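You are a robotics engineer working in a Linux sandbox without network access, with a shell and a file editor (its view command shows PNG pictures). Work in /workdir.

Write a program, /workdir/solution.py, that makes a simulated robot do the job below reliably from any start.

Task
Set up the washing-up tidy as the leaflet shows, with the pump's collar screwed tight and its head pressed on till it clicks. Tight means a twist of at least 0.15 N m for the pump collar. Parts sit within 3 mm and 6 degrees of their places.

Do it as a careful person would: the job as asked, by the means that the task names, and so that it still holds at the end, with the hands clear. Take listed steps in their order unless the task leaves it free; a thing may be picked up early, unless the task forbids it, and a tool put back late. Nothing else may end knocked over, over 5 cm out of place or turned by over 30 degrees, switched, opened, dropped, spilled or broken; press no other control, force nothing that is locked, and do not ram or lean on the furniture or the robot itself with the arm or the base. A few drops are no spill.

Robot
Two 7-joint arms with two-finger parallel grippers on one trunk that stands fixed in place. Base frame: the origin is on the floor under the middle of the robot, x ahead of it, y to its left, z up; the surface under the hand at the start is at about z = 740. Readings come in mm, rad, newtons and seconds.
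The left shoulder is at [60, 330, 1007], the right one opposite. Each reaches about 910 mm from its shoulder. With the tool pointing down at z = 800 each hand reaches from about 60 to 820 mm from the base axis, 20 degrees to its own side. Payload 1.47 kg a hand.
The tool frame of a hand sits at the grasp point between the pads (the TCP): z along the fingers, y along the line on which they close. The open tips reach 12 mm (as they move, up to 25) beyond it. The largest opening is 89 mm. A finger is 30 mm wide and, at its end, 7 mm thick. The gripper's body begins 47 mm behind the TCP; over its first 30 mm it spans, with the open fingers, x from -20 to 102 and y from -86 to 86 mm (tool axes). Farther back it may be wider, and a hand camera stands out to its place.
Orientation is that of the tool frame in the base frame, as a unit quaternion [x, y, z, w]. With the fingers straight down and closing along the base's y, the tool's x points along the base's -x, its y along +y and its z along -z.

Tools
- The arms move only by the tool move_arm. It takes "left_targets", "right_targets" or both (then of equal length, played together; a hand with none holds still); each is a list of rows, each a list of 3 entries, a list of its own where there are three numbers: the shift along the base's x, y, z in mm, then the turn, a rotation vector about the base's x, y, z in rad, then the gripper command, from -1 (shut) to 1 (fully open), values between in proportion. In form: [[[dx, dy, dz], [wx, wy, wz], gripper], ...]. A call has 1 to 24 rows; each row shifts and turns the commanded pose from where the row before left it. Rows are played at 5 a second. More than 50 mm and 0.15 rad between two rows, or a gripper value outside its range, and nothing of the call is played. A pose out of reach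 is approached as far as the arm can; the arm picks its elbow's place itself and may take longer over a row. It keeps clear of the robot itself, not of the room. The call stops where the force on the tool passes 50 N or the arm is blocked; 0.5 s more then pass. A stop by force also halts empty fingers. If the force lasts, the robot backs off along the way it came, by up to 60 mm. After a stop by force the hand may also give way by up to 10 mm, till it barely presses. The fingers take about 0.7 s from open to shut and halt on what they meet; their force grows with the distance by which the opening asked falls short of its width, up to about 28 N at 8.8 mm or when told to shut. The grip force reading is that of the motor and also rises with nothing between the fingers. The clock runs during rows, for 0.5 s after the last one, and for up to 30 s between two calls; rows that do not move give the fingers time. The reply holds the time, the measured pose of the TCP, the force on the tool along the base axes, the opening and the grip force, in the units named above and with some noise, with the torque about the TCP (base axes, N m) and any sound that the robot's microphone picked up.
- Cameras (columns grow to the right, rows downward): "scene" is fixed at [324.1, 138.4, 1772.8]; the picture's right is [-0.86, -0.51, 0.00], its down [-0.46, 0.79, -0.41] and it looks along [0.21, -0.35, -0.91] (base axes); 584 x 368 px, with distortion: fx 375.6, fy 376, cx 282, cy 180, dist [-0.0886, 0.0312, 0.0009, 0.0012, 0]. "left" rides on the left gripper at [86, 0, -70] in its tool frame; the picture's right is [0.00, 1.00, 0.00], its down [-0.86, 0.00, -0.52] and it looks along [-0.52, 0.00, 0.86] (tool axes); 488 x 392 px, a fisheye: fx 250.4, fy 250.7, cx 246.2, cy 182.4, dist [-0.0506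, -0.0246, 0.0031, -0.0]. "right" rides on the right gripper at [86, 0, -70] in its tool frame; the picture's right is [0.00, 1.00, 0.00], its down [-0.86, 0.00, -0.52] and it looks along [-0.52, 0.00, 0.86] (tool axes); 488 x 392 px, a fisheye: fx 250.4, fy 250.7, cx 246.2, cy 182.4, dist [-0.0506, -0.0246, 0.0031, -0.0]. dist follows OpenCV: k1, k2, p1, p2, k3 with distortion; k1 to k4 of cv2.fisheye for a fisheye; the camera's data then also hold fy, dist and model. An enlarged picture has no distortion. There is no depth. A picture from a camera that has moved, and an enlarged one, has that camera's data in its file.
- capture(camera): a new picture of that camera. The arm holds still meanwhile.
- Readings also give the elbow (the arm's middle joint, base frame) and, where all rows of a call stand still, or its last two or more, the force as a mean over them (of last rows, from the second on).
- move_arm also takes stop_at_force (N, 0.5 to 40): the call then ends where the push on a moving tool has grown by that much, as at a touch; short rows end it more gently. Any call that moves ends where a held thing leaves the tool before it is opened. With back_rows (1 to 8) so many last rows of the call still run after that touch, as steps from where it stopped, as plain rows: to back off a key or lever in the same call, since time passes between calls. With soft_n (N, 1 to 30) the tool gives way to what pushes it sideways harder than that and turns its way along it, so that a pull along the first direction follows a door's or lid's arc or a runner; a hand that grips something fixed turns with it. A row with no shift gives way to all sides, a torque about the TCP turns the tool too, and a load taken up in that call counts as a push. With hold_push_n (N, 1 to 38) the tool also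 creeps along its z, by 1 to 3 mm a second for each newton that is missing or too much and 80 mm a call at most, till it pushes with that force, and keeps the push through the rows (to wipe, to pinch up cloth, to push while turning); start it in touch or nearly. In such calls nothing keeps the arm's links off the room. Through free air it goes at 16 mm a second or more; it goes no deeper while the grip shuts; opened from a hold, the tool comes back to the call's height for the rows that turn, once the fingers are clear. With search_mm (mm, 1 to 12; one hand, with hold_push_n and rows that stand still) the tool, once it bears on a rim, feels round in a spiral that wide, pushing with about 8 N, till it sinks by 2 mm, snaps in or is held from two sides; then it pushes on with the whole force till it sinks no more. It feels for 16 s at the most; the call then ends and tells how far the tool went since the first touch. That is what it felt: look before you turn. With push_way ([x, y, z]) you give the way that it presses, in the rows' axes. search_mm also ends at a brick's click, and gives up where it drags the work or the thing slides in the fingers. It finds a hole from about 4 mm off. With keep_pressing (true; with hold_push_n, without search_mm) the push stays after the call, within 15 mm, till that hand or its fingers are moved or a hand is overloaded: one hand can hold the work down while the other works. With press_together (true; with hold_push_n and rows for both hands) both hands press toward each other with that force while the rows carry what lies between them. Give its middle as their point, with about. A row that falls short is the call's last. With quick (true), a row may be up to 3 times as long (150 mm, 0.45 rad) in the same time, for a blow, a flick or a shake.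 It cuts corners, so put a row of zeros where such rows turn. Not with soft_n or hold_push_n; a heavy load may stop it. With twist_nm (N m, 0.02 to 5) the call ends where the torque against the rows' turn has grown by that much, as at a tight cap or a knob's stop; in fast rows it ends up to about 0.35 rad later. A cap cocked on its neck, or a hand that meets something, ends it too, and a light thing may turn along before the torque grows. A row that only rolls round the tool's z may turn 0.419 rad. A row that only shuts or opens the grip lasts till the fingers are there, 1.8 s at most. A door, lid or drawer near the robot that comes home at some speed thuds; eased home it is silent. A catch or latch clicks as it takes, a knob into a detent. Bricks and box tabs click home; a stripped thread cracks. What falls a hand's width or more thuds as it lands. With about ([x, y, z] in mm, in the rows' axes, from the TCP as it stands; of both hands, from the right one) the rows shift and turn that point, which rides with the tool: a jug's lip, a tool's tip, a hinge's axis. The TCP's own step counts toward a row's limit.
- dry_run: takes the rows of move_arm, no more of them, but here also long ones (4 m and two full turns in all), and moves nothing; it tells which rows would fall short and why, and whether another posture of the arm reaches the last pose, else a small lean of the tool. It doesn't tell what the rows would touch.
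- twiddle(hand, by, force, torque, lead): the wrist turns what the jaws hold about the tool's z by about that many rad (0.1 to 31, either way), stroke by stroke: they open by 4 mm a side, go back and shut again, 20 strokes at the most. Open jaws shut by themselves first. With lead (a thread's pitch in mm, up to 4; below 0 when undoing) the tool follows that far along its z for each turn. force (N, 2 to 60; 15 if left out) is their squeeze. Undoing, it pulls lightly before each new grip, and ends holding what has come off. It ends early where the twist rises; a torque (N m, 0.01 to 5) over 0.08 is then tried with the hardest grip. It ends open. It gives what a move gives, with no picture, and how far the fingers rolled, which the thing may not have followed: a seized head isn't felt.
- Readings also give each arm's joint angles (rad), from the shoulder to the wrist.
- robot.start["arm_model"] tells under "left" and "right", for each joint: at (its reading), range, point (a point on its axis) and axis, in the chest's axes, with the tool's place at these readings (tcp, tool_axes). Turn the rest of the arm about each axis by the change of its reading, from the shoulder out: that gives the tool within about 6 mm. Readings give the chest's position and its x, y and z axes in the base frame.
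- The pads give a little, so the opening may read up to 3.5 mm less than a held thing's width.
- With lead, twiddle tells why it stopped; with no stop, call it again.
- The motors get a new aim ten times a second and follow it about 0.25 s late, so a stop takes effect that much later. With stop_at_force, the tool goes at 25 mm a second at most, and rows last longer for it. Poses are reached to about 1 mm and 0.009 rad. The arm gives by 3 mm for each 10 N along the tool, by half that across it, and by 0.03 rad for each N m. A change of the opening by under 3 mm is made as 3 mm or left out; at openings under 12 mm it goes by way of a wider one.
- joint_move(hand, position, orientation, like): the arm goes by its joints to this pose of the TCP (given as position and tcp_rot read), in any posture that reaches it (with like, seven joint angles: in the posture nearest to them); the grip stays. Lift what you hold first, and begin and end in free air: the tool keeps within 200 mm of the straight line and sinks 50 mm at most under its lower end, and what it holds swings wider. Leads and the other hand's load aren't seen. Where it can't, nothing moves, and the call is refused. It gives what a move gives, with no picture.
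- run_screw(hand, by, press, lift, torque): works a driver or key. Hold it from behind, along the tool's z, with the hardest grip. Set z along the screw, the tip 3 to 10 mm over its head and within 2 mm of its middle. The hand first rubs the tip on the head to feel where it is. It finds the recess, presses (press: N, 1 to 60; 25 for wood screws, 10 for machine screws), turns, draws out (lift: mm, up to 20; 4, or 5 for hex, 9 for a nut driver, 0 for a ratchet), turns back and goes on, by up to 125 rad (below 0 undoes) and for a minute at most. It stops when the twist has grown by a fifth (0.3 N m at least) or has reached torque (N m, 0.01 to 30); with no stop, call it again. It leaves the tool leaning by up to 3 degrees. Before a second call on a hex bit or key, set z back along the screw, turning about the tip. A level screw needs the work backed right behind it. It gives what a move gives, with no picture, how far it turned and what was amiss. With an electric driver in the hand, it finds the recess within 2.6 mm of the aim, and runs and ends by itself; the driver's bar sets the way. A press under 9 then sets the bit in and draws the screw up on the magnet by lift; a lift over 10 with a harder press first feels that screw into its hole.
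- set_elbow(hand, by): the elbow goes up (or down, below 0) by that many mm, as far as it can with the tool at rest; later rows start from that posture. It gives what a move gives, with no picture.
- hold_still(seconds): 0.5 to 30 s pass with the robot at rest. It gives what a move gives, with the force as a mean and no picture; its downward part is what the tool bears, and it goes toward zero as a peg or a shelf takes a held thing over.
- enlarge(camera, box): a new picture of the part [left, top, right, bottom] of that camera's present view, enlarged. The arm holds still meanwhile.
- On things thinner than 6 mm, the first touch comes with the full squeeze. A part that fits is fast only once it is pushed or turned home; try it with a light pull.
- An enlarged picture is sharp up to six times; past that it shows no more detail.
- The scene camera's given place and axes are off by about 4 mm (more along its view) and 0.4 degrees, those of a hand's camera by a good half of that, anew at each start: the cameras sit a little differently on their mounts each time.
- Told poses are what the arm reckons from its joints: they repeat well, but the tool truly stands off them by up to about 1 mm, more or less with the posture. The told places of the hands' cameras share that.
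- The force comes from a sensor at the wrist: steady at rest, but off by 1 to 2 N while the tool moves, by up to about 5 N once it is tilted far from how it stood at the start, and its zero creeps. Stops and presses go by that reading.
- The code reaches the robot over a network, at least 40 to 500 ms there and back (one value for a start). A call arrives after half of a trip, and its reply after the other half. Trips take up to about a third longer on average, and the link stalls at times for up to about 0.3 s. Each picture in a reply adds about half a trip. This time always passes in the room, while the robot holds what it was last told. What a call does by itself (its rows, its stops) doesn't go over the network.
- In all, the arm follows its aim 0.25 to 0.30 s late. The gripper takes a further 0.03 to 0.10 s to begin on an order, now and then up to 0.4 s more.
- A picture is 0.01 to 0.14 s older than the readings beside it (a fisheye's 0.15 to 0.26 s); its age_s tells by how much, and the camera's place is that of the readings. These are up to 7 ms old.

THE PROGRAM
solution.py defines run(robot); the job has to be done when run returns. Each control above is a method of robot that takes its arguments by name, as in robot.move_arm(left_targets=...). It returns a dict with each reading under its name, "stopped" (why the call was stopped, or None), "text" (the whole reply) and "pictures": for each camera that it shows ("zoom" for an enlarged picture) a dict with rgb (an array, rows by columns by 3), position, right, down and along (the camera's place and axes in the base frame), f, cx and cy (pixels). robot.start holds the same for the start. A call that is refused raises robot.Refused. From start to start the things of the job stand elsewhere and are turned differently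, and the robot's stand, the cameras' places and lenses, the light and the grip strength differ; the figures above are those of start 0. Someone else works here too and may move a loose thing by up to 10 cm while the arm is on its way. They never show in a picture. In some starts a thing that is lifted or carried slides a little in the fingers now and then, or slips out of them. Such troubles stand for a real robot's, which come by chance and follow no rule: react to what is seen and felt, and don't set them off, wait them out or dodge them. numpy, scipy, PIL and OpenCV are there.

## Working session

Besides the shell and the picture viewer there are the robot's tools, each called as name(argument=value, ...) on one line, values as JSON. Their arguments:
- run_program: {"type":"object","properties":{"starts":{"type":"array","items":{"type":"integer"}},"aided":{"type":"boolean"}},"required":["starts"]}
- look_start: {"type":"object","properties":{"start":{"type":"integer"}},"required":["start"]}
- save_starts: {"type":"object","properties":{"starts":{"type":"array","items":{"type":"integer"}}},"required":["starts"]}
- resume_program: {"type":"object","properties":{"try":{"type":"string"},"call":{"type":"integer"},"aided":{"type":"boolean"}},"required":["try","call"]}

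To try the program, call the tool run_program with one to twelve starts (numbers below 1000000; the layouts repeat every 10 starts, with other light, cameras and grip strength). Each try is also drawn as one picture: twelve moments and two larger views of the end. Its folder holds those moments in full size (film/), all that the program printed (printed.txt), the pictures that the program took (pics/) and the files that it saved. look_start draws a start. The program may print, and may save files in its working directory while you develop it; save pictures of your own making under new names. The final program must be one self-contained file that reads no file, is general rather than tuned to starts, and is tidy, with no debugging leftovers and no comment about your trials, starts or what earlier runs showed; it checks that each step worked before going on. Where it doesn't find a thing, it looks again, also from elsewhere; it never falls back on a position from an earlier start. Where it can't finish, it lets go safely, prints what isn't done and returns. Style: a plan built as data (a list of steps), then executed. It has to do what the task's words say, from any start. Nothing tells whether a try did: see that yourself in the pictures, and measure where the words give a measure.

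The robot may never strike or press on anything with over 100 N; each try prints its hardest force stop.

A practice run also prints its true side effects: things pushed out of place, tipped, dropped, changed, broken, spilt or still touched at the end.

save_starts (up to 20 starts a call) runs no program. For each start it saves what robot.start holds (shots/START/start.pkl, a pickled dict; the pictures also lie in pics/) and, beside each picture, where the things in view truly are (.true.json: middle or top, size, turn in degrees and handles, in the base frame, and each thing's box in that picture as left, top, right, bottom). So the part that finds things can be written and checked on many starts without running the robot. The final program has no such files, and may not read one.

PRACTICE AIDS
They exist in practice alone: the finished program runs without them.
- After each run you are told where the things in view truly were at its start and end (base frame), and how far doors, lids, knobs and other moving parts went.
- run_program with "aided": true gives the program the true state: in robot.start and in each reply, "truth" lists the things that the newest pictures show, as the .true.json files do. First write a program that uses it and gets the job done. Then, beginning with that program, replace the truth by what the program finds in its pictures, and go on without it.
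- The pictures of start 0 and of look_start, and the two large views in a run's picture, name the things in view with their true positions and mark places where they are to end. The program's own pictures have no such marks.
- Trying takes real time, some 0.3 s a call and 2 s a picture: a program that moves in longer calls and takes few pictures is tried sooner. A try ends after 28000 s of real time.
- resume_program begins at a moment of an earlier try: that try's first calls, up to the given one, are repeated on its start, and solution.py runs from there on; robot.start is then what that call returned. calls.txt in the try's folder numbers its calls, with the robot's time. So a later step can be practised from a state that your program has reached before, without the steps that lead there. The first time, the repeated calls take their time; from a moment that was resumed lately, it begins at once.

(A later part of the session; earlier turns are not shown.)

```bash
cd /workdir; cat src/d_vision.py src/e_search.py
```

```text
# ---------------------------------------------------------------- fitting shapes to pictures

class Pinhole:
    """A camera without distortion."""

    def __init__(self, pose, f, centre):
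        self.pose, self.f, self.centre = pose, f, np.array(centre)

    @property
    def eye(self):
        return self.pose[:3, 3]

    def project(self, points):
        local = carry(inv(self.pose), points)
        depth = np.maximum(local[..., 2], 1.0)
        return local[..., :2] / depth[..., None] * self.f + self.centre, depth

    def scale(self, point):
        """Pixels to a mm at that point."""
        return self.f / float(self.project(point)[1])

    def hidden(self, points, things, slack=1.2):
        """Which points lie behind one of the (mesh, pose) pairs."""
        spots, depths = self.project(points)
        spots = spots.astype(np.float32)
        covered = np.zeros(len(points), bool)
        for mesh, pose in things if len(points) else ():
            eye = carry(inv(pose), self.eye)
            faces = mesh.faces[((eye - mesh.points[mesh.faces[:, 0]]) * mesh.normals).sum(axis=1) > 0]
            pixels, depth = self.project(carry(pose, mesh.points))
            corners, depth = pixels[faces].astype(np.float32), depth[faces]
            low, high = corners.min(axis=1), corners.max(axis=1)
            near = ((high >= spots.min(axis=0)) & (low <= spots.max(axis=0))).all(axis=1) & (depth.min(axis=1) > 1)
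            corners, depth, low, high = corners[near], depth[near], low[near], high[near]
            point, face = np.nonzero((spots[:, :1] >= low[:, 0]) & (spots[:, :1] <= high[:, 0])
                                     & (spots[:, 1:] >= low[:, 1]) & (spots[:, 1:] <= high[:, 1]))
            a = corners[face] - spots[point, None]
            b, c = np.roll(a, -1, axis=1), np.roll(a, -2, axis=1)
            shares = c[..., 0] * b[..., 1] - c[..., 1] * b[..., 0]
            within = (shares >= 0).all(axis=1) & (shares.sum(axis=1) > 1e-3)
            shares, point, face = shares[within], point[within], face[within]
            covered[point[shares.sum(axis=1) / (shares / depth[face]).sum(axis=1) < depths[point] - slack]] = True
        return covered

    def edge_points(self, mesh, pose, count):
        """Points on the edges that a mesh shows, in the mesh's frame, the edges' directions and the points' spacing."""
        eye = carry(inv(pose), self.eye)
        facing = (unit(eye - mesh.points[mesh.faces[:, 0]]) * mesh.normals).sum(axis=1)[mesh.beside]
        rim = facing[:, 0] * facing[:, 1] < 0
        ends = mesh.points[mesh.edges[rim | (mesh.creased & (facing.min(axis=1) > 0))]]
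        ways = ends[:, 1] - ends[:, 0]
        lengths = length(np.cross(ways, unit(ends[:, 0] - eye)))
        run = np.cumsum(lengths)
        along = (np.arange(count) + 0.5) / count * run[-1]
        edge = np.searchsorted(run, along)
        points = ends[edge, 1] - ways[edge] * ((run[edge] - along) / lengths[edge])[:, None]
        keep = ~self.hidden(carry(pose, points), [(mesh, pose)])
        return points[keep], unit(ways[edge])[keep], run[-1] / count

    def across(self, points, ways):
        """The pixels of edge points and the directions across the edges there."""
        pixels = self.project(points)[0]
        along = unit(self.project(points + 0.1 * ways)[0] - pixels)
        return pixels, np.stack([-along[:, 1], along[:, 0]], axis=1)


class View(Pinhole):
    """An enlarged picture, its camera and the edges in it."""

    def __init__(self, picture, arm, robot_balls):
        self.arm, self.told = arm, camera_pose(picture)
        super().__init__(self.told @ arm.mount, picture['f'], (picture['cx'], picture['cy']))
        local = carry(inv(self.pose), robot_balls[:, :3])
        self.balls = robot_balls[(local[:, 2] > 0) & (length(local) > robot_balls[:, 3] + 12)]
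        self.rgb = cv2.GaussianBlur(picture['rgb'].astype(np.float32), (0, 0), 1.1)
        self.size = np.array(self.rgb.shape[1::-1])
        slopes = [cv2.Scharr(self.rgb, cv2.CV_32F, dx, 1 - dx) / 32 for dx in (1, 0)]
        grey = [slope.mean(axis=2, keepdims=True) for slope in slopes]
        self.slopes = [mean + 1.6 * (slope - mean) for slope, mean in zip(slopes, grey)]
        self.grain = max(0.25, float(np.quantile(length(self.slopes[0][::3, ::3]), 0.4)))

    def inside(self, pixels, margin=3):
        return ((pixels >= margin) & (pixels < self.size - margin)).all(axis=-1)

    def outline(self, mesh, pose, count, others=()):
        """The edge points of a mesh that nothing covers, their directions, their share of all and the length they span."""
        points, ways, spacing = self.edge_points(mesh, pose, count)
        placed = carry(pose, points)
        keep = self.inside(self.project(placed)[0])
        keep[keep] = ~screened(self.eye, placed[keep], self.balls)
        keep[keep] = ~self.hidden(placed[keep], others)
        return points[keep], ways[keep], keep.sum() / max(len(keep), 1), keep.sum() * spacing

    @cached_property
    def edge_map(self):
        """Which pixels lie on an edge, and the direction across the edge there."""
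        sx, sy = self.slopes
        xx, xy, yy = (sx * sx).sum(axis=2), (sx * sy).sum(axis=2), (sy * sy).sum(axis=2)
        soft = np.hypot(*(length(cv2.GaussianBlur(slope, (0, 0), 2.5)) for slope in self.slopes))
        across, rise = np.arctan2(2 * xy, xx - yy) / 2, 20 * np.maximum(np.sqrt(xx + yy) - soft, 0) / self.grain
        return cv2.Canny(*(np.int16(rise * wave(across)) for wave in (np.cos, np.sin)), 40, 70, L2gradient=True) > 0, across

    def edges_near(self, pixels, normals, reach, most=4):
        """The clearest edges within `reach` pixels along each normal: their offsets and how clear they are (0 to 1)."""
        step = max(0.7, reach / 30)
        offsets = np.arange(-np.ceil(reach / step) - 1, np.ceil(reach / step) + 2) * step
        tangents = np.stack([normals[:, 1], -normals[:, 0]], axis=1)
        line = pixels[:, None] + offsets[:, None] * normals[:, None]
        sx, sy = (sum(cv2.remap(slope, (line + side * tangents[:, None]).astype(np.float32), None, cv2.INTER_LINEAR)
                      for side in (-2, 0, 2)) / 3 for slope in self.slopes)
        nx, ny = normals[:, 0, None, None], normals[:, 1, None, None]
        rise, skew = ((sx * nx + sy * ny) ** 2).sum(axis=2), ((sy * nx - sx * ny) ** 2).sum(axis=2)
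        rise, clean = np.sqrt(rise), np.maximum(rise - 4 * skew, 0)
        before, here, after = rise[:, :-2], rise[:, 1:-1], rise[:, 2:]
        power = np.where((here > before) & (here >= after), clean[:, 1:-1], 0)
        found = offsets[1:-1] + step * np.clip(0.5 * (before - after) / np.minimum(before - 2 * here + after, -1e-6), -1, 1)
        best = np.argsort(-power, axis=1)[:, :most]
        power = np.take_along_axis(power, best, axis=1)
        return np.take_along_axis(found, best, axis=1), power / (power + (2.5 * self.grain) ** 2)


def screened(eye, points, balls):
    """Which points have one of the balls between themselves and the eye."""
    centres = balls[:, :3] - eye
    along = unit(points - eye) @ centres.T
    return ((length(centres) ** 2 - along ** 2 < (balls[:, 3] + 1.5) ** 2)
            & (along > 0) & (along < length(points - eye)[:, None] + 2)).any(axis=1)


def camera_pose(picture):
    axes = np.column_stack([picture['right'], picture['down'], picture['along']])
    return pose_of(picture['position'], Rotation.from_matrix(axes).as_matrix())


class Match:
    """The edge points of one thing in one view, each with the picture's edges that it may belong to."""

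    def __init__(self, view, mesh, pose, reach, others, count):
        self.view = view
        self.points, ways, self.share, self.span = view.outline(mesh, pose, count, others)
        self.scale = view.scale(carry(pose, mesh.middle))
        if len(self.points):
            self.pixels, self.normals = view.across(carry(pose, self.points), ways @ pose[:3, :3].T)
            self.offsets, self.clearness = view.edges_near(self.pixels, self.normals, max(reach * self.scale, 4))

    def misses(self, pose, blur):
        """For each point: how far it lies from its likely edge (mm), its weight, and the pull of that edge in space."""
        placed = carry(pose, self.points)
        pixels, depth = self.view.project(placed)
        gaps = (self.offsets - ((pixels - self.pixels) * self.normals).sum(axis=1)[:, None]) / self.scale
        likely = self.clearness * np.exp(-0.5 * (gaps / max(blur, 0.8 / self.scale)) ** 2)
        total = (likely ** 2).sum(axis=1) + 1e-12
        slant = ((pixels - self.view.centre) * self.normals).sum(axis=1) / self.view.f
        pull = np.column_stack([self.normals, -slant]) * (self.view.f / depth / self.scale)[:, None]
        return (likely ** 2 * gaps).sum(axis=1) / total, likely.max(axis=1), pull @ self.view.pose[:3, :3].T, placed

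    def closure(self, weights):
        """The share of the outline that is borne out in its weakest respect, of its size and its place in the picture."""
        spokes = self.pixels - self.pixels.mean(axis=0)
        effects = np.column_stack([self.normals, (spokes * self.normals).sum(axis=1) / length(spokes).mean()])
        whole = effects.T @ effects + 0.002 * len(effects) * np.eye(3)
        return np.linalg.eigvals(np.linalg.solve(whole, effects.T * weights @ effects)).real.min()


@dataclass
class Guess:
    """A thing's pose and how far it may be off: along x, y, z and about them."""
    thing: Thing
    pose: np.ndarray
    slack: np.ndarray
    rivals: list = ()           # other poses from which it may be found
    ground: callable = None     # gives the height under which none of its points can be
    scores: np.ndarray = None   # for each view, the share of its visible edges that the picture bears out
    shares: np.ndarray = None   # for each view, the share of its edges that should be visible
    spans: np.ndarray = None    # for each view, the length of those edges
    closure: float = 0.0        # how well the best view bears it out all round

    @property
    def body(self):
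        return self.thing.mesh, self.pose

    @property
    def middle(self):
        return carry(self.pose, self.thing.mesh.middle)

    @property
    def score(self):
        return float(self.scores @ self.shares / (self.shares.sum() + 0.03))

    @property
    def gain(self):
        """The length of edge that it explains beyond chance."""
        return float((self.scores - 0.22) @ self.spans)

    def sunken(self):
        """For its points that are under the ground: how a shift and turn would raise them, and how deep they are."""
        points = carry(self.pose, self.thing.feet)
        depths = self.ground(points) - points[:, 2] - 0.5
        arms = points[depths > 0] - self.middle
        return np.hstack([np.broadcast_to(Z, arms.shape), np.cross(arms, Z)]), depths[depths > 0]


LOOSE = np.array([6, 6, 6, 0.15, 0.15, 0.15])
LEVEL = np.array([6, 6, 3, 0.003, 0.003, 0.1])
GROUNDED = np.array([6, 6, 0.4, 0.003, 0.003, 0.1])
CAMERA_SLACK = np.full(3, 0.6)
MOUNT_SLACK = np.array([3, 3, 3, 0.006, 0.006, 0.006])
WIDE, FINE = (5, 3.5, 2.4), (1.6, 1.0, 0.6, 0.4)
KEPT, SURE, CLEAR = 0.33, 0.42, 0.8     # the scores from which a thing is still in its place, found anew, and fitted for good
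CLOSED, PLAIN = 0.2, 0.37               # the closures from which it is more than stray edges, and not sought elsewhere


def fit(guesses, views, others, blurs, calibrate=False, count=260):
    """Moves the guesses till their edges lie on those of the pictures, and scores them.

    Each camera may be a little off as well; `calibrate` also finds how the cameras sit on their mounts.
    """
    arms = list(dict.fromkeys(view.arm for view in views)) if calibrate else []
    starts, offsets = [guess.pose for guess in guesses], np.zeros((len(views), 3))
    slack = np.hstack([guess.slack for guess in guesses] + [CAMERA_SLACK] * len(views) + [MOUNT_SLACK] * len(arms))
    first_view, first_mount = 6 * len(guesses), 6 * len(guesses) + 3 * len(views)
    for view in views:
        view.pose = view.told @ view.arm.mount
    for blur in blurs:
        matches = [[Match(view, *guess.body, 3 * blur, others + [g.body for g in guesses if g is not guess], count)
                    for view in views] for guess in guesses]
        for _ in range(3):
            gone = np.hstack([twist_between(start, guess.pose, guess.thing.mesh.middle) for start, guess in zip(starts, guesses)]
                             + [offsets.ravel()] + [twist_between(np.eye(4), arm.mount, np.zeros(3)) for arm in arms])
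            stiffness, force = np.diag(slack ** -2.0), -gone / slack ** 2
            for i, guess in enumerate(guesses):
                guess.scores, guess.closure = np.zeros(len(views)), 0.0
                guess.shares, guess.spans = np.transpose([(match.share, match.span) for match in matches[i]])
                if guess.ground:
                    effects, depths = guess.sunken()
                    stiffness[6 * i:6 * i + 6, 6 * i:6 * i + 6] += effects.T @ effects / 0.3 ** 2
                    force[6 * i:6 * i + 6] += effects.T @ depths / 0.3 ** 2
                for k, view in enumerate(views):
                    if len(matches[i][k].points) < 8:
                        continue
                    gaps, weights, pulls, points = matches[i][k].misses(guess.pose, blur)
                    effects = np.zeros((len(gaps), len(slack)))
                    effects[:, 6 * i:6 * i + 6] = np.hstack([pulls, np.cross(points - guess.middle, pulls)])
                    effects[:, first_view + 3 * k:first_view + 3 * k + 3] = -pulls
                    if calibrate:
                        at, axes = first_mount + 6 * arms.index(view.arm), view.pose[:3, :3]
                        effects[:, at:at + 6] = -np.hstack([pulls @ axes, np.cross(points - view.eye, pulls) @ axes])
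                    weighted = effects.T * weights / (2 * blur) ** 2
                    stiffness, force = stiffness + weighted @ effects, force + weighted @ gaps
                    guess.scores[k] = weights.mean()
                    guess.closure = max(guess.closure, matches[i][k].closure(weights) * min(guess.shares[k] / 0.6, 1))
            step = 1.2 * np.linalg.solve(stiffness, force)
            for guess, twist in zip(guesses, step[:first_view].reshape(-1, 6)):
                guess.pose = twisted(guess.pose, twist, guess.middle)
            for arm, twist in zip(arms, step[first_mount:].reshape(-1, 6)):
                arm.mount = arm.mount @ pose_of(twist[:3], rot(twist[3:]))
            offsets += step[first_view:first_mount].reshape(-1, 3)
            for view, offset in zip(views, offsets):
                view.pose = shifted(view.told @ view.arm.mount, offset)
    return guesses


def refit(guess, views, others):
    """The best of several fits: from the guess, from its rivals, and from all round the best of these."""
    def better(best, pose, blurs):
        if best.score > CLEAR:
            return best
        other, = fit([replace(guess, pose=pose)], views, others, blurs, count=180)
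        return other if other.score > best.score + 0.02 else best

    found, = fit([replace(guess)], views, others, FINE, count=180)
    for pose in [guess.pose, *guess.rivals]:
        found = better(found, pose, WIDE + FINE)
    for pose in [shifted(found.pose, by * axis) for axis, slack in zip((X, Y, Z), guess.slack) for by in (-2.5, 2.5) if slack > 1]:
        found = better(found, pose, FINE[1:])
    return found


# ---------------------------------------------------------------- searching pictures for a thing

BENCH = np.array([[250, -680], [1050, 680]])    # the corners of the area in which things are sought
BINS = 8                                        # edge directions that are told apart
UNBOUNDED = 5000                                # a depth beyond everything
ASPECTS = spread_ways(128)
CHANCE = np.random.default_rng(1)


def tones_of(rgb):
    """Colours as warmth, greenness and lightness, each on a log scale."""
    red, green, blue = np.moveaxis(np.log(rgb), -1, 0)
    return np.stack([red - blue, green - (red + blue) / 2, green], axis=-1)


@lru_cache(None)
def sketches(mesh):
    """For each aspect of a mesh: 40 edge points, the directions of those edges, and 12 points on its faces."""
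    skin, normals = mesh.scatter(150)
    drawn = []
    for aspect in ASPECTS:
        axes = rot(turn_onto(Z, -aspect))
        camera = Pinhole(pose_of(mesh.middle + (400 + mesh.radius) * aspect, axes), 500, (0, 0))
        points, ways, _ = camera.edge_points(mesh, np.eye(4), 160)
        facing = np.where(camera.hidden(skin, [(mesh, np.eye(4))]), -1, normals @ aspect)
        faces = skin[facing >= min(0.35, facing.max())]
        points, ways, faces = (each[np.linspace(0, len(each) - 1, count).astype(int)]
                               for each, count in ((points, 40), (ways, 40), (faces, 12)))
        drawn.append(np.vstack([points, points + ways, faces]))
    return np.array(drawn, np.float32)


class Relief:
    """The height of whatever is known to stand on the bench: of what can bear a thing, and of what is only in the way."""
    CELL = 3.0

    def __init__(self, things):
        self.heights, self.roofs = np.full((2, *(np.ptp(BENCH, axis=0) / self.CELL).astype(int)), TABLE, np.float32)
        for thing in things:
            points = carry(thing.pose, thing.skin)
            np.maximum.at(self.heights if thing.bears else self.roofs, self.cells(points), np.float32(points[:, 2]))
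        self.heights, self.roofs = (cv2.erode(cv2.dilate(each, np.ones((3, 3))), np.ones((5, 5))) for each in (self.heights, self.roofs))

    def cells(self, points):
        cells = np.clip(((points[..., :2] - BENCH[0]) / self.CELL).astype(int), 0, np.array(self.heights.shape) - 1)
        return cells[..., 0], cells[..., 1]

    def ground(self, points):
        """The height of the bench or the board under these points."""
        return np.minimum(self.heights[self.cells(points)], TABLE + 10)

    def admits(self, thing, poses):
        """Which poses leave the thing in front of what is only in the way."""
        points = carry(poses, thing.balls[::6, :3])
        return (points[..., 2] > self.roofs[self.cells(points)] - 8).all(axis=-1)

    def settle(self, thing, poses):
        """The poses raised or lowered till the thing touches what is under it."""
        points = carry(poses, thing.feet)
        return shifted(poses, np.outer((self.heights[self.cells(points)] - points[..., 2]).max(axis=1), Z))


class Evidence:
    """What one view tells of a thing: where edges run, where its colour shows, and how far the sight is free."""

    def __init__(self, view, thing, others):
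        self.view, self.thing, self.maps = view, thing, {}
        self.scale = float(view.f * max(-view.pose[2, 2], 0.4) / (view.eye[2] - TABLE - 20))
        self.free, self.distances = self.free_depths(others), self.edge_distances(others)
        off = (tones_of((view.rgb + 3) / view.arm.white) - tones_of(thing.colour)) / (0.18, 0.06, 0.5)
        self.tint = cv2.dilate(np.float32(1 / (1 + ((off ** 2).sum(axis=2) / 3) ** 2)), self.disc(1))

    def disc(self, radius):
        return cv2.getStructuringElement(cv2.MORPH_ELLIPSE, (2 * round(radius * self.scale) + 1,) * 2)

    def nearest_depths(self, clouds, radius):
        """For each pixel, the depth of the nearest of these points, each taken as a disc of that radius."""
        depths = np.full(self.view.size[::-1], UNBOUNDED, np.float32)
        for pixels, depth in map(self.view.project, clouds):
            shown = self.view.inside(pixels, 0) & (depth > 1)
            np.minimum.at(depths, tuple(pixels[shown].astype(int).T[::-1]), depth[shown])
        return cv2.erode(depths, self.disc(radius))

    def free_depths(self, others):
        """How far each pixel sees past the robot and the other things."""
        free = self.nearest_depths([carry(other.pose, other.skin) for other in others], 2.5) + 15
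        for (column, row), depth, radius in zip(*self.view.project(self.view.balls[:, :3]), self.view.balls[:, 3]):
            if depth > radius + 5:
                cv2.circle(free, (int(column), int(row)), int((radius + 1) * self.view.f / depth), 0, -1)
        return np.pad(free[3:-3, 3:-3], 3)

    def edge_distances(self, others):
        """For each direction, how far each pixel is from an edge that runs about that way and isn't another thing's."""
        outlines = [carry(other.pose, self.view.edge_points(other.mesh, other.pose, int(8 * other.mesh.radius))[0]) for other in others]
        edges, across = self.view.edge_map
        edges = edges & (self.nearest_depths(outlines, 3) == UNBOUNDED)
        return np.array([cv2.distanceTransform(np.uint8(~edges | (np.abs(np.cos(across - way)) > 0.36)), cv2.DIST_L2, 3)
                         for way in np.arange(BINS) * np.pi / BINS])

    def spots(self, pixels):
        """Flat indices into the picture."""
        column, row = (np.clip(pixels[..., i], 0, self.view.size[i] - 1).astype(np.int32) for i in (0, 1))
        return row * self.view.size[0] + column

    def appeal(self, points):
        """How much the picture looks like the thing round each point, and whether it shows the point."""
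        reach = self.thing.mesh.radius * self.scale
        crossed = [cv2.blur(np.float32(edges < 2 * self.scale), (int(2 * reach) | 1,) * 2) for edges in self.distances]
        busy = np.max([np.minimum(crossed[i], crossed[i - BINS // 2]) for i in range(BINS // 2)], axis=0)
        tinted = cv2.blur(self.tint, (int(0.6 * reach) | 1,) * 2)
        pixels, depth = self.view.project(points)
        spots = self.spots(pixels)
        shown = self.free.take(spots) > depth
        return shown * (np.minimum(busy * self.thing.mesh.radius, 2) * tinted).take(spots), shown

    def tally(self, poses, blur):
        """For each pose, sums over its sketch: edge points met, edge points shown, face points in its colour, face points shown."""
        view, mesh = self.view, self.thing.mesh
        local = (inv(view.pose) @ poses).astype(np.float32)
        middles = carry(local, mesh.middle[None])[:, 0]
        live = view.inside(middles[:, :2] / np.maximum(middles[:, 2:], 1) * view.f + view.centre, -mesh.radius * self.scale / 2)
        aspect = (np.einsum('ni,nij->nj', -middles[live], local[live, :3, :3]) @ ASPECTS.T).argmax(axis=1)
        points = carry(local[live], sketches(mesh)[aspect])
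        pixels = points[..., :2] / np.maximum(points[..., 2:], 1) * np.float32(view.f) + view.centre.astype(np.float32)
        spots = self.spots(pixels)
        shown = self.free.take(spots) > points[..., 2]
        bins = np.rint(heading(pixels[:, 40:80] - pixels[:, :40]) * (BINS / np.pi)).astype(np.int32) % BINS
        met = self.nearness(blur).take(bins * self.free.size + spots[:, :40]) / 100
        sums = np.zeros((4, len(poses)))
        sums[:, live] = [part.mean(axis=1) for part in (met * shown[:, :40], shown[:, :40],
                                                        self.tint.take(spots[:, 80:]) * shown[:, 80:], shown[:, 80:])]
        return sums * min(self.scale, 1)

    def nearness(self, blur):
        """For each direction and pixel: how near an edge is, less what mere clutter would give, in hundredths."""
        if blur not in self.maps:
            near = 100 * np.exp(-0.5 * np.minimum(self.distances / float(max(blur * self.scale, 1.2)), 5) ** 2)
            self.maps[blur] = np.int8([each - 0.6 * cv2.blur(each, (int(14 * blur * self.scale) | 1,) * 2) for each in near])
        return self.maps[blur]


class Search:
    """Seeks a thing that lies still among other things, in some views."""

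    def __init__(self, thing, views, others):
        self.thing, self.views, self.bodies = thing, views, [(other.mesh, other.pose) for other in others]
        self.evidence = [Evidence(view, thing, others) for view in views]
        self.relief = Relief(other for other in others if other not in thing.stack)

    def rate(self, poses, blur):
        """How well the pictures bear out each pose by its edges, and by its colour."""
        met, edges, tinted, faces = sum(each.tally(poses, blur) for each in self.evidence)
        return met / (edges + 0.35), tinted / (faces + 0.02)

    def merits(self, poses, blur):
        edges, colour = self.rate(poses, blur)
        return edges * (0.15 + colour) * self.relief.admits(self.thing, poses)

    def scatter(self, rest, area, count):
        """Poses like `rest`, some of them leaning, strewn over those spots of an area that look promising."""
        spots = np.column_stack([CHANCE.uniform(*area, (6 * count, 2)), np.zeros(6 * count)])
        spots[:, 2] = self.relief.heights[self.relief.cells(spots)]
        appeal, shown = np.sum([each.appeal(spots + carry(rest, self.thing.mesh.middle)) for each in self.evidence], axis=0)
        odds = (appeal / (shown + 0.5)) ** 2 + 1e-9
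        leaning = CHANCE.random((count, 1)) < (0.3 if self.thing.pinches else 0)
        axes = rot(CHANCE.normal(size=(count, 3)) * (0.4, 0.4, 0) * leaning) @ rot(np.outer(CHANCE.uniform(*self.thing.headings, count), Z))
        return pose_of(CHANCE.choice(spots, count, p=odds / odds.sum()), axes) @ rest

    def climb(self, poses, litter=14):
        """Improves the best of many poses by trial; gives (merit, pose) pairs."""
        thing, middle, radius = self.thing, self.thing.mesh.middle, self.thing.mesh.radius
        blur, broods = max(4.5, 0.09 * radius), poses[:, None]
        for keep in np.geomspace(len(poses) / 40, 20, 6).astype(int):
            broods = self.relief.settle(thing, broods.reshape(-1, 4, 4)).reshape(broods.shape)
            merits = self.merits(broods.reshape(-1, 4, 4), blur).reshape(broods.shape[:2])
            best = np.argsort(-merits.max(axis=1))[:keep]
            parents, merits = broods[best, merits.argmax(axis=1)[best]], merits.max(axis=1)[best]
            blur = max(0.75 * blur, 1.5)
            steps = CHANCE.normal(size=(keep, litter, 6)) * blur * CHANCE.uniform(0.2, 1.3, (keep, litter, 1))
            steps[:, 0] = 0
            turns = rot(steps[..., 3:].reshape(-1, 3) * (1 if thing.pinches else Z) / radius).reshape(keep, litter, 3, 3)
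            broods = pose_of(carry(parents, middle[None]) + steps[..., :3], turns @ parents[:, None, :3, :3]) @ pose_of(-middle)
        return list(zip(merits, parents))

    def candidates(self, area, homes=(), count=12000):
        """The likeliest poses in an area or among those of the homes, the best first."""
        found = [max(zip(1.6 * self.merits(poses, 2.0), poses), key=itemgetter(0)) for poses in homes]
        for rest in self.thing.rests:
            for merit, pose in self.climb(self.scatter(rest, area, count)):
                spot = carry(pose, self.thing.mesh.middle)[:2]
                if length(spot - np.clip(spot, *area)) < 30:
                    found.append((merit, pose))
        found.sort(key=itemgetter(0), reverse=True)
        distinct, alike = [], 0.04 * self.thing.mesh.radius + 1.2
        for merit, pose in found:
            if merit > max(0.5 * found[0][0], 0.05) and all(self.thing.apart(pose, other) > alike for other in distinct):
                distinct.append(pose)
                MERITS[id(pose)] = merit  # dev
        return distinct

    def refine(self, pose):
        """Fits the thing from this pose; it is taken to lie level on what is under it unless the pictures speak against that."""
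        thing = self.thing
        free = Guess(thing, pose, LOOSE, ground=self.relief.ground) if thing.pinches else Guess(thing, pose, 2 * LEVEL)
        fit([free], self.views, self.bodies, WIDE + FINE)
        ups = (np.array(thing.rests)[:, None] @ spins(thing.sides))[..., 2, :3].reshape(-1, 3) @ free.pose[:3, :3].T
        up = ups[np.argmax(ups[:, 2])]
        if angle_between(up, Z) > 16 * DEG:
            return free
        flat = twisted(free.pose, np.hstack([np.zeros(3), turn_onto(up, Z)]), free.middle)
        settled = self.relief.settle(thing, flat[None])[0]
        level = Guess(thing, settled, GROUNDED) if abs(settled[2, 3] - flat[2, 3]) < 4 else Guess(thing, flat, LEVEL)
        fit([level], self.views, self.bodies, WIDE[-1:] + FINE)
        return level if level.score > 0.88 * free.score else free

    def convinces(self, guess):
        """Whether a fit has the thing's edges and colour, in a place where it can be."""
        doubted = self.thing.wiry and (guess.scores < SURE)[guess.shares > 0.5].any()
        return (guess.score > SURE and guess.closure > CLOSED and not doubted and self.relief.admits(self.thing, guess.pose)
                and self.rate(guess.pose[None], 2.0)[1][0] > 0.3)

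    def best(self, poses):
        """The best fit from any of these poses, an upright one being preferred; None if none is convincing."""
        guesses = [self.refine(pose) for pose in poses]
        for guess in guesses: note(self, guess)  # dev
        best = max(filter(self.convinces, guesses), key=lambda guess: guess.gain * (1 + 0.15 * guess.pose[2, 2]), default=None)
        best = best and refit(best, self.views, self.bodies)
        if guesses: show(best or guesses[0], self.views, self.bodies, best is None)  # dev
        return best
```

```bash
cd /workdir; cat src/f_room.py src/g_rig.py
```

```text
# ---------------------------------------------------------------- keeping clear, and choosing paths and grips

FAR = 40.0                                  # gaps wider than this are all alike
BENCH_FRONT = 270.0                         # nothing stands nearer to the robot than this
HOVER = 9.0                                 # a part is lined up this high over the rim of its seat
FUNNEL = np.array([(0, 0, 20, 20), (0, 0, 55, 45), (0, 0, 130, 80)])    # balls that fill the space a hand needs over a part
LEAVE = 4.0                                 # a part may be let go this high over the board
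DETOUR = 6.0                                # the cost of setting a part down to take it anew


class Room:
    """What an arm has to keep clear of: the bench, its walls, the things on it and the other arm."""

    def __init__(self, things, other_arm, floor, walls):
        self.floor, self.walls = floor, walls
        self.points = np.vstack([carry(thing.pose, thing.skin) for thing in things] + [np.zeros((1, 3))])
        self.top = self.points[:, 2].max()
        self.tree, self.coarse_tree = (cKDTree(self.points[::step], 32, False, balanced_tree=False) for step in (1, 6))
        self.other_arm = other_arm[other_arm[:, 3] > 5]
        self.other_tree = cKDTree(self.other_arm[:, :3])

    def clearance(self, balls):
        """The narrowest gap that each set of balls leaves."""
        centres, radii = balls[..., :3], balls[..., 3]
        gaps = np.minimum(centres[..., 2] - np.where(centres[..., 0] > BENCH_FRONT, self.floor, TABLE) - radii, FAR)
        for radius in np.unique(radii[:1]):
            low = (radii == radius) & (centres[..., 2] < self.top + radius + FAR)
            tree, reach = (self.coarse_tree, FAR) if radius > 12 else (self.tree, 12)
            gaps[low] = np.minimum(gaps[low], tree.query(centres[low], eps=0.05, distance_upper_bound=radius + reach)[0] - radius)
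        big = radii > 5
        to_walls = np.minimum(self.walls[0] - centres[big][:, 0], centres[big][:, 1] - self.walls[1]) - radii[big]
        gaps[big] = np.minimum(gaps[big], np.minimum(to_walls, self.to_other_arm(balls[big]) - 15))
        return gaps.min(axis=-1)

    def to_other_arm(self, balls):
        apart, nearest = self.other_tree.query(balls[..., :3])
        return apart - self.other_arm[nearest, 3] - balls[..., 3]

    def in_sight(self, eyes, points):
        """For each eye, the share of the points that it sees."""
        rays = eyes[:, None] - points
        steps = points[:, None] + unit(rays)[:, :, None] * np.arange(10, 200, 6)[:, None]
        blocked = (self.tree.query(steps, distance_upper_bound=4)[0] < 4).any(axis=2)
        return 1 - (blocked | [screened(eye, points, self.other_arm) for eye in eyes]).mean(axis=1)

    def rise(self, thing, pose):
        """How far the thing has to be lifted to come free of its neighbours."""
        heights = np.arange(25, 150, 10)
        gaps = self.clearance(moved_balls(shifted(pose, np.outer(heights, Z)), thing.balls))
        return heights[np.argmax(np.minimum(gaps, 8) - heights / 40)]


def strides(a, b):
    """How far apart postures are, in steps of about 2 cm of the arm's sweep."""
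    return np.abs(a - b) @ [36, 36, 24, 24, 14, 14, 7]


def waypoints(arm, ends, count):
    """Postures through which a route may lead: drawn back from its ends, or strewn between them and the parked one."""
    seeds = ends.repeat(count, axis=0)
    tools = backed(arm.tools(seeds), CHANCE.uniform(-10, 80, len(seeds)))
    drawn, valid = arm.solve(shifted(tools, CHANCE.normal(60 * Z, (25, 25, 40), (len(seeds), 3))), seeds)
    strewn = CHANCE.dirichlet((0.6, 0.6, 0.6), 4 * count) @ [*ends, np.append(PARKED[:6], ends[:, 6].mean())]
    strewn = np.clip(strewn + CHANCE.normal(0, (0.2, 0.25, 0, 0.2, 0.3, 0.25, 0.3), strewn.shape), LOWEST, HIGHEST)
    return np.vstack([drawn[valid], strewn[strain(strewn) < 4]])


def find_route(arm, room, goal, count=14):
    """Postures that lead the arm to `goal` through free air, or None; more waypoints are drawn where a few don't do."""
    ends = np.array([arm.joints, goal])
    end_gaps = room.clearance(arm.balls(ends))

    def crowding(postures):
        """For each posture, the cost of passing there; near the ends it need not be much freer than they are."""
        gaps, far = room.clearance(arm.balls(postures)), strides(postures[:, None], ends)
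        wanted, least = (np.minimum((end_gaps + gain * far).min(axis=1), most) for gain, most in ((3, 30), (0.8, 14)))
        return np.where(gaps < np.maximum(least - 3, min(1, end_gaps[0] - 1)), np.inf, np.maximum(wanted - gaps, 0) ** 2 / 300)

    if crowding(np.linspace(*ends, int(strides(*ends)) + 3)).sum() < 1:
        return [goal]
    stops = waypoints(arm, ends, count)
    stops = np.vstack([ends, stops[crowding(stops) < 0.3]])
    lengths, tight = strides(stops[:, None], stops), np.maximum(30 - room.clearance(arm.balls(stops)), 0)
    costs, walked, route = 1 + lengths / 60 * (1 + (tight[:, None] + tight) / 4), set(), None
    for _ in range(5 * count):
        before, path = dijkstra(costs, indices=1, return_predecessors=True)[1], [0]
        while path[-1] != 1 and before[0] >= 0:
            path.append(before[path[-1]])
        legs = [leg for leg in itertools.pairwise(path) if leg not in walked]
        for a, b in legs:
            costs[a, b] = costs[b, a] = costs[a, b] + crowding(np.linspace(stops[a], stops[b], int(lengths[a, b]) + 3)).sum()
        walked.update(legs)
        total = sum(costs[leg] for leg in itertools.pairwise(path))
        if 0 < total < (route[0] if route else np.inf):
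            route = total, list(stops[path[1:]])
        if not legs:
            break
    return route[1] if route else find_route(arm, room, goal, 3 * count) if count < 40 and end_gaps[1] > 1 else None


def over_bench(tools, widths):
    """Which of these tool poses point down or level, and keep the hand off the bench."""
    fit = tools[:, 2, 2] < 0.1
    for width in np.unique(widths):
        which, balls = fit & (widths == width), hand_balls(round(width))
        fit[which] = (tools[which, 2, :3] @ balls[:, :3].T - balls[:, 3]).min(axis=1) + tools[which, 2, 3] > TABLE + 1
    return fit


def rate_grips(arm, room, poses, grips, rise):
    """The cost of reaching in to each grip at each pose and of rising from there; inf where it can't be done."""
    tools = poses @ grips['tool']
    costs, fit = np.full(len(tools), np.inf), over_bench(tools, grips['width'])
    for width in np.unique(grips['width'][fit]):
        wide, shut, live = hand_balls(gap_for(width)), hand_balls(round(width)), fit & (grips['width'] == width)
        at, away, above = tools[live], withdrawn(tools[live], grips['stand_off'][live]), shifted(tools[live], rise * Z)
        joints, valid = arm.solve(at)
        ends = [arm.solve(end, joints) for end in (away, above)]
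        for end_joints, end_valid in ends:
            valid &= end_valid & (np.abs(end_joints - joints).max(axis=1) < 0.9)
        gaps = np.where(valid, FAR, -FAR)
        sweeps = [(wide, at), (shut, at), (wide, (2 * at + away) / 3), (wide, (at + 2 * away) / 3), (wide, away),
                  (shut, (2 * at + above) / 3), (shut, (at + 2 * above) / 3), (shut, above)]
        for balls, stations in sweeps:
            free = gaps > 0.8
            gaps[free] = np.minimum(gaps[free], room.clearance(moved_balls(stations[free], balls)))
        for posture in (joints, ends[0][0]) if (gaps > 0.8).any() else ():
            free = gaps > 0.8
            gaps[free] = np.minimum(gaps[free], room.clearance(arm.limb_balls(posture[free])))
        awkward = np.max([strain(posture) for posture in (joints, ends[0][0], ends[1][0])], axis=0)
        lean = angle_between(at[:, :3, 2], -Z) / (35 * DEG)
        costs[live] = np.where(gaps > 0.8, lean ** 2 + awkward + (np.maximum(7 - gaps, 0) / 3.5) ** 2, np.inf)
    return costs


def best_turns(arm, room, poses, sides, grips, rise):
    """For each pose and grip: the least cost over a thing's equal sides, and the pose, so turned, that has it."""
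    variants = np.broadcast_to(np.array(poses)[:, None, None] @ spins(sides), (len(poses), len(grips), sides, 4, 4))
    each = np.broadcast_to(grips[None, :, None], variants.shape[:3])
    costs = rate_grips(arm, room, variants.reshape(-1, 4, 4), each.ravel(), rise).reshape(variants.shape[:3])
    return costs.min(axis=2), np.take_along_axis(variants, costs.argmin(axis=2)[..., None, None, None], axis=2)[:, :, 0]


def rate_pose(pose, sides, rise, arm, room, grips):
    """For each grip: the cost of taking or leaving a thing in a pose, and that pose, turned so that the grip suits."""
    (costs,), (poses,) = best_turns(arm, room, [pose], sides, grips, rise)
    return costs, poses


def rate_seating(seat, arm, room, grips):
    costs, ends = rate_pose(seat.pose, seat.part.sides, seat.depth + HOVER + 15, arm, room, grips)
    lean = angle_between(grips['tool'][:, :3, 2], -Z) / (35 * DEG)
    return costs + seat.from_above * lean ** 2 + seat.push * np.maximum(grips['flaw'] - 2, 0), ends


def stopovers(room, thing, board):
    """For each way of resting that is nearly as upright as the thing is now, or more so: poses just over free spots of the board."""
    spots = carry(board.pose, [(x, y, 10 + LEAVE) for x in range(-230, 231, 20) for y in range(-90, 91, 20)])
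    taken = room.points[room.points[:, 2] > spots[0, 2], :2]
    freedom = np.minimum(cKDTree(taken).query(spots[:, :2])[0], 110) - length(spots - thing.middle) / 20
    best = spots[np.argmax(freedom)]
    second = spots[np.argmax(np.where(length(spots - best) > 200, freedom, -np.inf))]
    for rest in [rest for rest in thing.rests if thing.pose[2, 2] - 0.75 < rest[2, 2] < thing.pose[2, 2] + 1.5] or thing.rests:
        turns = spins(8 if abs(rest[2, 2]) < 0.9 else max(8 // thing.sides, 1)) @ turned(0.3 * thing.stopovers * Z)
        yield np.concatenate([pose_of(spot) @ turns @ rest for spot in (best, second)])


@dataclass
class Move:
    """How to take a thing and where to put it."""
    cost: float = np.inf
    arm: Arm = None
    grip: np.void = None
    start: np.ndarray = None    # the thing's pose now, turned so that the grip suits
    end: np.ndarray = None
    kind: str = None            # 'seat', 'set down' or 'drag'


def ways_to_take(rooms, thing, grips, sides):
    """For each arm that can take the thing, or holds it: its room, its grips, their costs and the poses that suit them."""
    holder = next((arm for arm in rooms if arm.held is thing), None)
    if holder:
        grip = thing.grip(inv(holder.hold), holder.grip['width'], holder.grip['flaw'])
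        yield holder, rooms[holder], grip, np.zeros(1), thing.pose[None]
        return
    for arm, room in rooms.items():
        costs, starts = rate_pose(thing.pose, sides, room.rise(thing, thing.pose), arm, room, grips)
        costs = costs + grips['flaw'] + thing.doubt(grips)
        best = np.argsort(costs)[:np.isfinite(costs).sum()]
        if len(best):
            yield arm, room, grips[best], costs[best], starts[best]


def better_move(best, takes, rate, extra, kind):
    """The cheapest of `best` and the moves that begin with one of the takes and end as `rate` tells, at an extra cost."""
    for arm, room, grips, costs, starts in takes:
        for first in range(0, len(grips), 30):
            if extra + costs[first] < best.cost:
                ends = zip(*rate(arm, room, grips[first:first + 30]))
                moves = [Move(extra + costs[i] + more, arm, grips[i], starts[i], end, kind) for i, (more, end) in enumerate(ends, first)]
                best = min([best] + moves, key=attrgetter('cost'))
    return best


def onward_costs(rooms, seat, places):
    """For places with one way of resting: the cost of seating the part from there; a guess where that takes a further stopover."""
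    thing, onward, places = seat.part, 55 + 20 * (1 - places[:, 2, 2]), shifted(places, -(LEAVE + 1) * Z)
    grips = thing.grips[over_bench(places[0] @ thing.grips['tool'], thing.grips['width'])]
    grips = grips[np.argsort(grips['flaw'] + 3 * grips['tool'][:, 2, 2])[:max(400 // thing.sides, 24)]]
    for arm, room in rooms.items():
        costs = rate_seating(seat, arm, room, grips)[0] + grips['flaw']
        best = np.argsort(costs)[:24]
        onward = np.minimum(onward, (best_turns(arm, room, places, thing.sides, grips[best], 25)[0] + costs[best]).min(axis=1))
    return onward


def plan_move(rooms, seat, board, direct=True):
    """The best move of a part to its seat, if it may go there directly, or else to a stopover from where it gets there."""
    thing = seat.part
    takes = list(ways_to_take(rooms, thing, thing.grips, thing.sides))
    best = better_move(Move(), takes, partial(rate_seating, seat), 0, 'seat') if direct else Move()
    if takes and best.cost > DETOUR + 4:
        options = [option for places in stopovers(takes[0][1], thing, board) for option in zip(onward_costs(rooms, seat, places), places)]
        for onward, place in sorted(options, key=itemgetter(0)):
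            best = better_move(best, takes, partial(rate_pose, place, thing.sides, 25), DETOUR + onward, 'set down')
    return best


def rate_dragging(thing, shift, arm, room, grips):
    costs = [rate_grips(arm, room, shifted(thing.pose, share * shift), grips, 25) for share in (1 / 3, 2 / 3, 1)]
    return np.max(costs, axis=0), [shifted(thing.pose, shift)] * len(grips)


def touches(thing, count=1500):
    """Tool poses, drawn by chance, in which the shut finger tips rest on a thing's top; the nearer its middle, the better."""
    skin = carry(thing.pose, thing.skin)
    flaws = 0.6 * length(skin - skin.mean(axis=0)) - skin[:, 2]
    spots = CHANCE.choice(np.flatnonzero(flaws < flaws.min() + 10), count)
    leans, rolls = CHANCE.normal(0, 30 * DEG, (count, 3)) * (1, 1, 0), CHANCE.uniform(0, 2 * np.pi, (count, 1)) * Z
    tools = pose_of(skin[spots]) @ turned(leans) @ turned(rolls) @ turned(np.pi * X)
    tools = inv(thing.pose) @ tools @ pose_of(np.clip(10 * tools[:, 2, :3], -1, 1) * (14, 6, tip_length(0)))
    return np.concatenate([thing.grip(tool, 0, flaw) for tool, flaw in zip(tools, (flaws[spots] - flaws.min()) / 2)
                           if thing.gap_to(tool, 0) > -2.5])


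def plan_drag(rooms, thing):
    """The best way to draw a thing out of a tight spot, with the shut finger tips pressed on its top."""
    takes, room, best = list(ways_to_take(rooms, thing, touches(thing), 1)), next(iter(rooms.values())), Move()
    top = np.append(thing.middle[:2], carry(thing.pose, thing.feet)[:, 2].max())
    shifts = np.vstack([np.multiply(reach, fan(X, Z, 16)) for reach in (30, 60, 100)])
    crowding = sum(FAR - room.clearance(moved_balls(pose_of(top + shifts), ball[None])) for ball in FUNNEL) / 4
    for cost, shift in sorted(zip(crowding + length(shifts) / 40, shifts), key=itemgetter(0)):
        gaps = room.clearance(moved_balls(shifted(thing.pose, np.linspace(0, shift, 14) + 7 * Z), thing.balls))
        if gaps.min() > min(gaps[0], 2) - 1.5:
            best = better_move(best, takes, partial(rate_dragging, thing, shift), cost, 'drag')
    return best


def plan_view(arm, room, screens, points, unlike, distances, steepness):
    """Postures, the best first, from which the arm's camera sees the points well, from another side than the eyes in `unlike`."""
    middle = points.mean(axis=0)
    ways = np.array([rot(turn * Z) @ rot(-slope * DEG * Y) @ X for slope in (28, 42, 56, 70, 82) for turn in np.arange(16) * np.pi / 8])
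    eyes = np.vstack([middle + distance * ways for distance in distances])
    aims = unit(middle - eyes)
    level = unit(np.cross(aims, Z))
    cameras = pose_of(eyes, np.stack([level, np.cross(aims, level), aims], axis=2))[:, None] @ spins(8) @ turned(-10 * DEG * X)
    joints, valid = arm.solve(cameras.reshape(-1, 4, 4) @ inv(CAMERA))
    joints, eyes, valid = np.vstack([joints, arm.joints]), np.vstack([eyes, (arm.tool @ CAMERA)[:3, 3]]), np.append(valid, True)
    merits = 8 * (1 - screens.in_sight(eyes, points)) + length(eyes - middle) / 200 + (unit(eyes - middle)[:, 2] - steepness) ** 2 * 12
    thinness = np.linalg.inv(np.cov(points.T) + 4 * np.eye(3))
    face_on = np.sqrt((unit(eyes - middle) @ thinness * unit(eyes - middle)).sum(axis=1) / np.linalg.eigvalsh(thinness)[-1])
    merits += (np.maximum(0.45 - face_on, 0) / 0.15) ** 2
    for eye in unlike:
        merits += (np.maximum(60 * DEG - angle_between(eyes - middle, eye - middle), 0) / (22 * DEG)) ** 2
    seen = carry(inv(arm.tool @ CAMERA), points)
    valid[-1] = (angle_between(seen, unit((0, -0.3, 1))) < 30 * DEG).all()
    costs = np.append(merits[:-1].repeat(8) + 0.8, merits[-1]) + strain(joints) + np.abs(joints - arm.joints).max(axis=1) / 4
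    best = [i for i in np.argsort(np.where(valid, costs, np.inf))[:150] if valid[i]]
    balls = arm.balls(joints[best])
    costs = (costs[best] + (np.maximum(FAR - room.clearance(balls), 0) / 6) ** 2
             + (np.maximum(120 - room.to_other_arm(balls).min(axis=1), 0) / 40) ** 2)
    return [joints[best[i]] for i in np.argsort(costs)[:4] if costs[i] < 30]


# ---------------------------------------------------------------- moving and looking

UNSEEN = TABLE + 235                # till the bench has been looked over, things are taken to stand this high
WALLS = np.array([420, -595])       # the bench's back and side wall, from the tray's middle


class Setback(Exception):
    """Something didn't go as meant; the step is taken up anew."""


class Refusal(Setback):
    """The robot refused a call."""


class NoWay(Setback):
    """No hand can get at a part, or bring it on."""


class Rig:
    """The robot with its arms, and what is known of the things on the bench."""

    def __init__(self, robot):
        self.robot, self.things = robot, make_things()
        self.seats = make_seats(self.things)
        self.arms = [Arm(hand, robot.start) for hand in ('left', 'right')]
        self.floor = UNSEEN     # the hands stay above this
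        self.settled = True
        self.clicks = 0         # how many have been heard

    @contextmanager
    def keeping_above(self, floor):
        self.floor = floor
        try:
            yield
        finally:
            self.floor = TABLE if self.things.leaflet.pose is not None else UNSEEN

    def other(self, arm):
        return self.arms[arm is self.arms[0]]

    def placed(self, *but):
        """The things whose poses are known, but for these."""
        return [thing for thing in vars(self.things).values() if thing.pose is not None and thing not in but]

    def seats_of(self, thing):
        """Those seats and holders of a thing whose places are known."""
        return [seat for seat in vars(self.seats).values() if seat.part is thing and {seat.base, seat.frame} <= set(self.placed())]

    def homes(self, thing):
        """For each of them, the poses in which it may be there."""
        return [seat.likely_poses for seat in self.seats_of(thing)]

    def room(self, arm, *but, parked=False):
        """The arm's surroundings without its load and the things named, if need be with the other arm taken as parked."""
        other = self.other(arm)
        balls = other.balls((PARKED if parked else other.joints)[None])[0]
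        return Room(self.placed(arm.held, *but), balls, self.floor, self.walls(arm))

    def walls(self, arm):
        """Where the walls are; till the tray shows that, the arm goes no farther out than it has to."""
        if self.things.tray.pose is not None:
            return WALLS + self.things.tray.pose[:2, 3]
        limbs = arm.limb_balls(arm.joints[None])[0]
        return 950, min(-520, (limbs[:, 1] - limbs[:, 3]).min() - FAR)

    def call(self, control, **arguments):
        """Runs a control that gives readings, and tells why it was stopped, if it was."""
        try:
            reply = getattr(self.robot, control)(**arguments)
        except self.robot.Refused as refusal:
            log('   refused', control, refusal)  # dev
            raise Refusal(f'{control} was refused: {refusal}') from refusal
        watch_reply(self, control, arguments, reply)  # dev
        self.settled = control == 'hold_still'
        self.clicks += any(word in reply['text'].partition('heard:')[2] for word in ('snap', 'click'))
        for arm in self.arms:
            arm.read(reply)
        for arm in self.arms:
            if arm.held and arm.opening < 2:
                thing, arm.held = arm.held, None
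                thing.lose()
                raise Setback(f'the {thing.name} slipped out of the fingers')
        return reply['stopped']

    def play(self, arm, rows, **options):
        """Plays (shift, turn) rows with the gripper as it is told to be."""
        rows = [[list(map(float, shift)), list(map(float, turn)), arm.order] for shift, turn in rows]
        for first in range(0, len(rows), 24):
            stopped = self.call('move_arm', **{f'{arm.hand}_targets': rows[first:first + 24]}, **options)
            if stopped:
                return stopped
        return None

    def slide(self, arm, target, step=20.0, **options):
        """Moves the tool along a straight line, by `step` mm a row."""
        twist = twist_between(arm.tool, target, np.zeros(3))
        count = int(max(length(twist[:3]) / step, length(twist[3:]) / 0.08)) + 1
        return self.play(arm, [(twist[:3] / count, twist[3:] / count)] * count, **options)

    def open_to(self, arm, opening):
        arm.held, arm.order = None, float(np.clip(opening / 44 - 1, -1, 1))
        self.play(arm, [(np.zeros(3), np.zeros(3))])

    def take_posture(self, arm, joints, tool=None, halvings=2):
        tool = arm.tools(joints[None])[0] if tool is None else tool
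        try:
            stopped = self.call('joint_move', hand=arm.hand, position=tool[:3, 3].tolist(), like=joints.tolist(),
                                orientation=Rotation.from_matrix(tool[:3, :3]).as_quat().tolist())
        except Refusal:
            if not halvings:
                raise
            self.take_posture(arm, (arm.joints + joints) / 2, halvings=halvings - 1)
            return self.take_posture(arm, joints, tool, halvings - 1)
        if np.abs(arm.joints - joints).max() > 0.25: log('   posture', np.round(joints, 2), 'got', arm.joints)  # dev
        if stopped:
            raise Setback(f'the {arm.hand} arm was stopped on its way: {stopped}')

    def follow(self, arm, route, tool=None):
        for joints in route[:-1]:
            self.take_posture(arm, joints)
        self.take_posture(arm, route[-1], tool)

    def park(self, arm):
        if np.abs(arm.joints - PARKED)[:6].max() > 0.1:
            route = find_route(arm, self.room(arm), np.append(PARKED[:6], np.clip(arm.joints[6], -2.5, 2.5)))
            if route is None:
                raise Setback(f'the {arm.hand} arm has no free way back')
            self.follow(arm, route)

    def travel(self, arm, tool, work):
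        """Brings the tool through free air to a pose from which it can slide on to the pose `work`."""
        at_work, _ = arm.solve(work[None])
        (joints,), _ = arm.solve(tool[None], at_work)
        if self.room(arm).to_other_arm(arm.balls(np.vstack([at_work, np.linspace(arm.joints, joints, 12)]))).min() < 60:
            self.park(self.other(arm))
        route = find_route(arm, self.room(arm), joints)
        if route is None:
            self.park(self.other(arm))
            route = find_route(arm, self.room(arm), joints)
        if route is None:
            raise Setback(f'the {arm.hand} arm has no free way there')
        self.follow(arm, route, tool)

    def snap(self, arm, points):
        """An enlarged picture of these points from where the camera is, or None if it doesn't face them."""
        lens, local = arm.lens, carry(inv(arm.tool @ CAMERA), points)
        angle = angle_between(local, Z)
        bent = angle * (1 + sum(k * angle ** (2 * i + 2) for i, k in enumerate(lens['dist'])))
        pixels = unit(local[:, :2]) * (lens['f'] * bent)[:, None] + (lens['cx'], lens['cy'])
        centre, half = (pixels.min(axis=0) + pixels.max(axis=0)) / 2, np.clip(np.ptp(pixels, axis=0).max() / 2, 30, 150)
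        size = np.array(lens['rgb'].shape[1::-1])
        if (centre < 0).any() or (centre > size).any():
            return None
        centre = np.clip(centre, half + 1, size - half - 1)
        if not self.settled:
            self.call('hold_still', seconds=0.5)
        reply = self.robot.enlarge(camera=arm.hand, box=[int(v) for v in (*(centre - half), *(centre + half))])
        balls = np.vstack([each.balls(each.joints[None], loaded=False)[0] for each in self.arms])
        return View(reply['pictures']['zoom'], arm, balls)

    def watch(self, arm, points, unlike=(), but=(), distances=(270, 370, 470), steepness=0.72):
        """Brings the camera to where it sees the points well, and tells whether it got there."""
        room = self.room(arm)
        for joints in plan_view(arm, room, self.room(arm, *but), points, unlike, distances, steepness):
            if np.array_equal(joints, arm.joints):
                return True
            route = find_route(arm, room, joints)
            if route:
                self.follow(arm, route)
                return True
        return False
```

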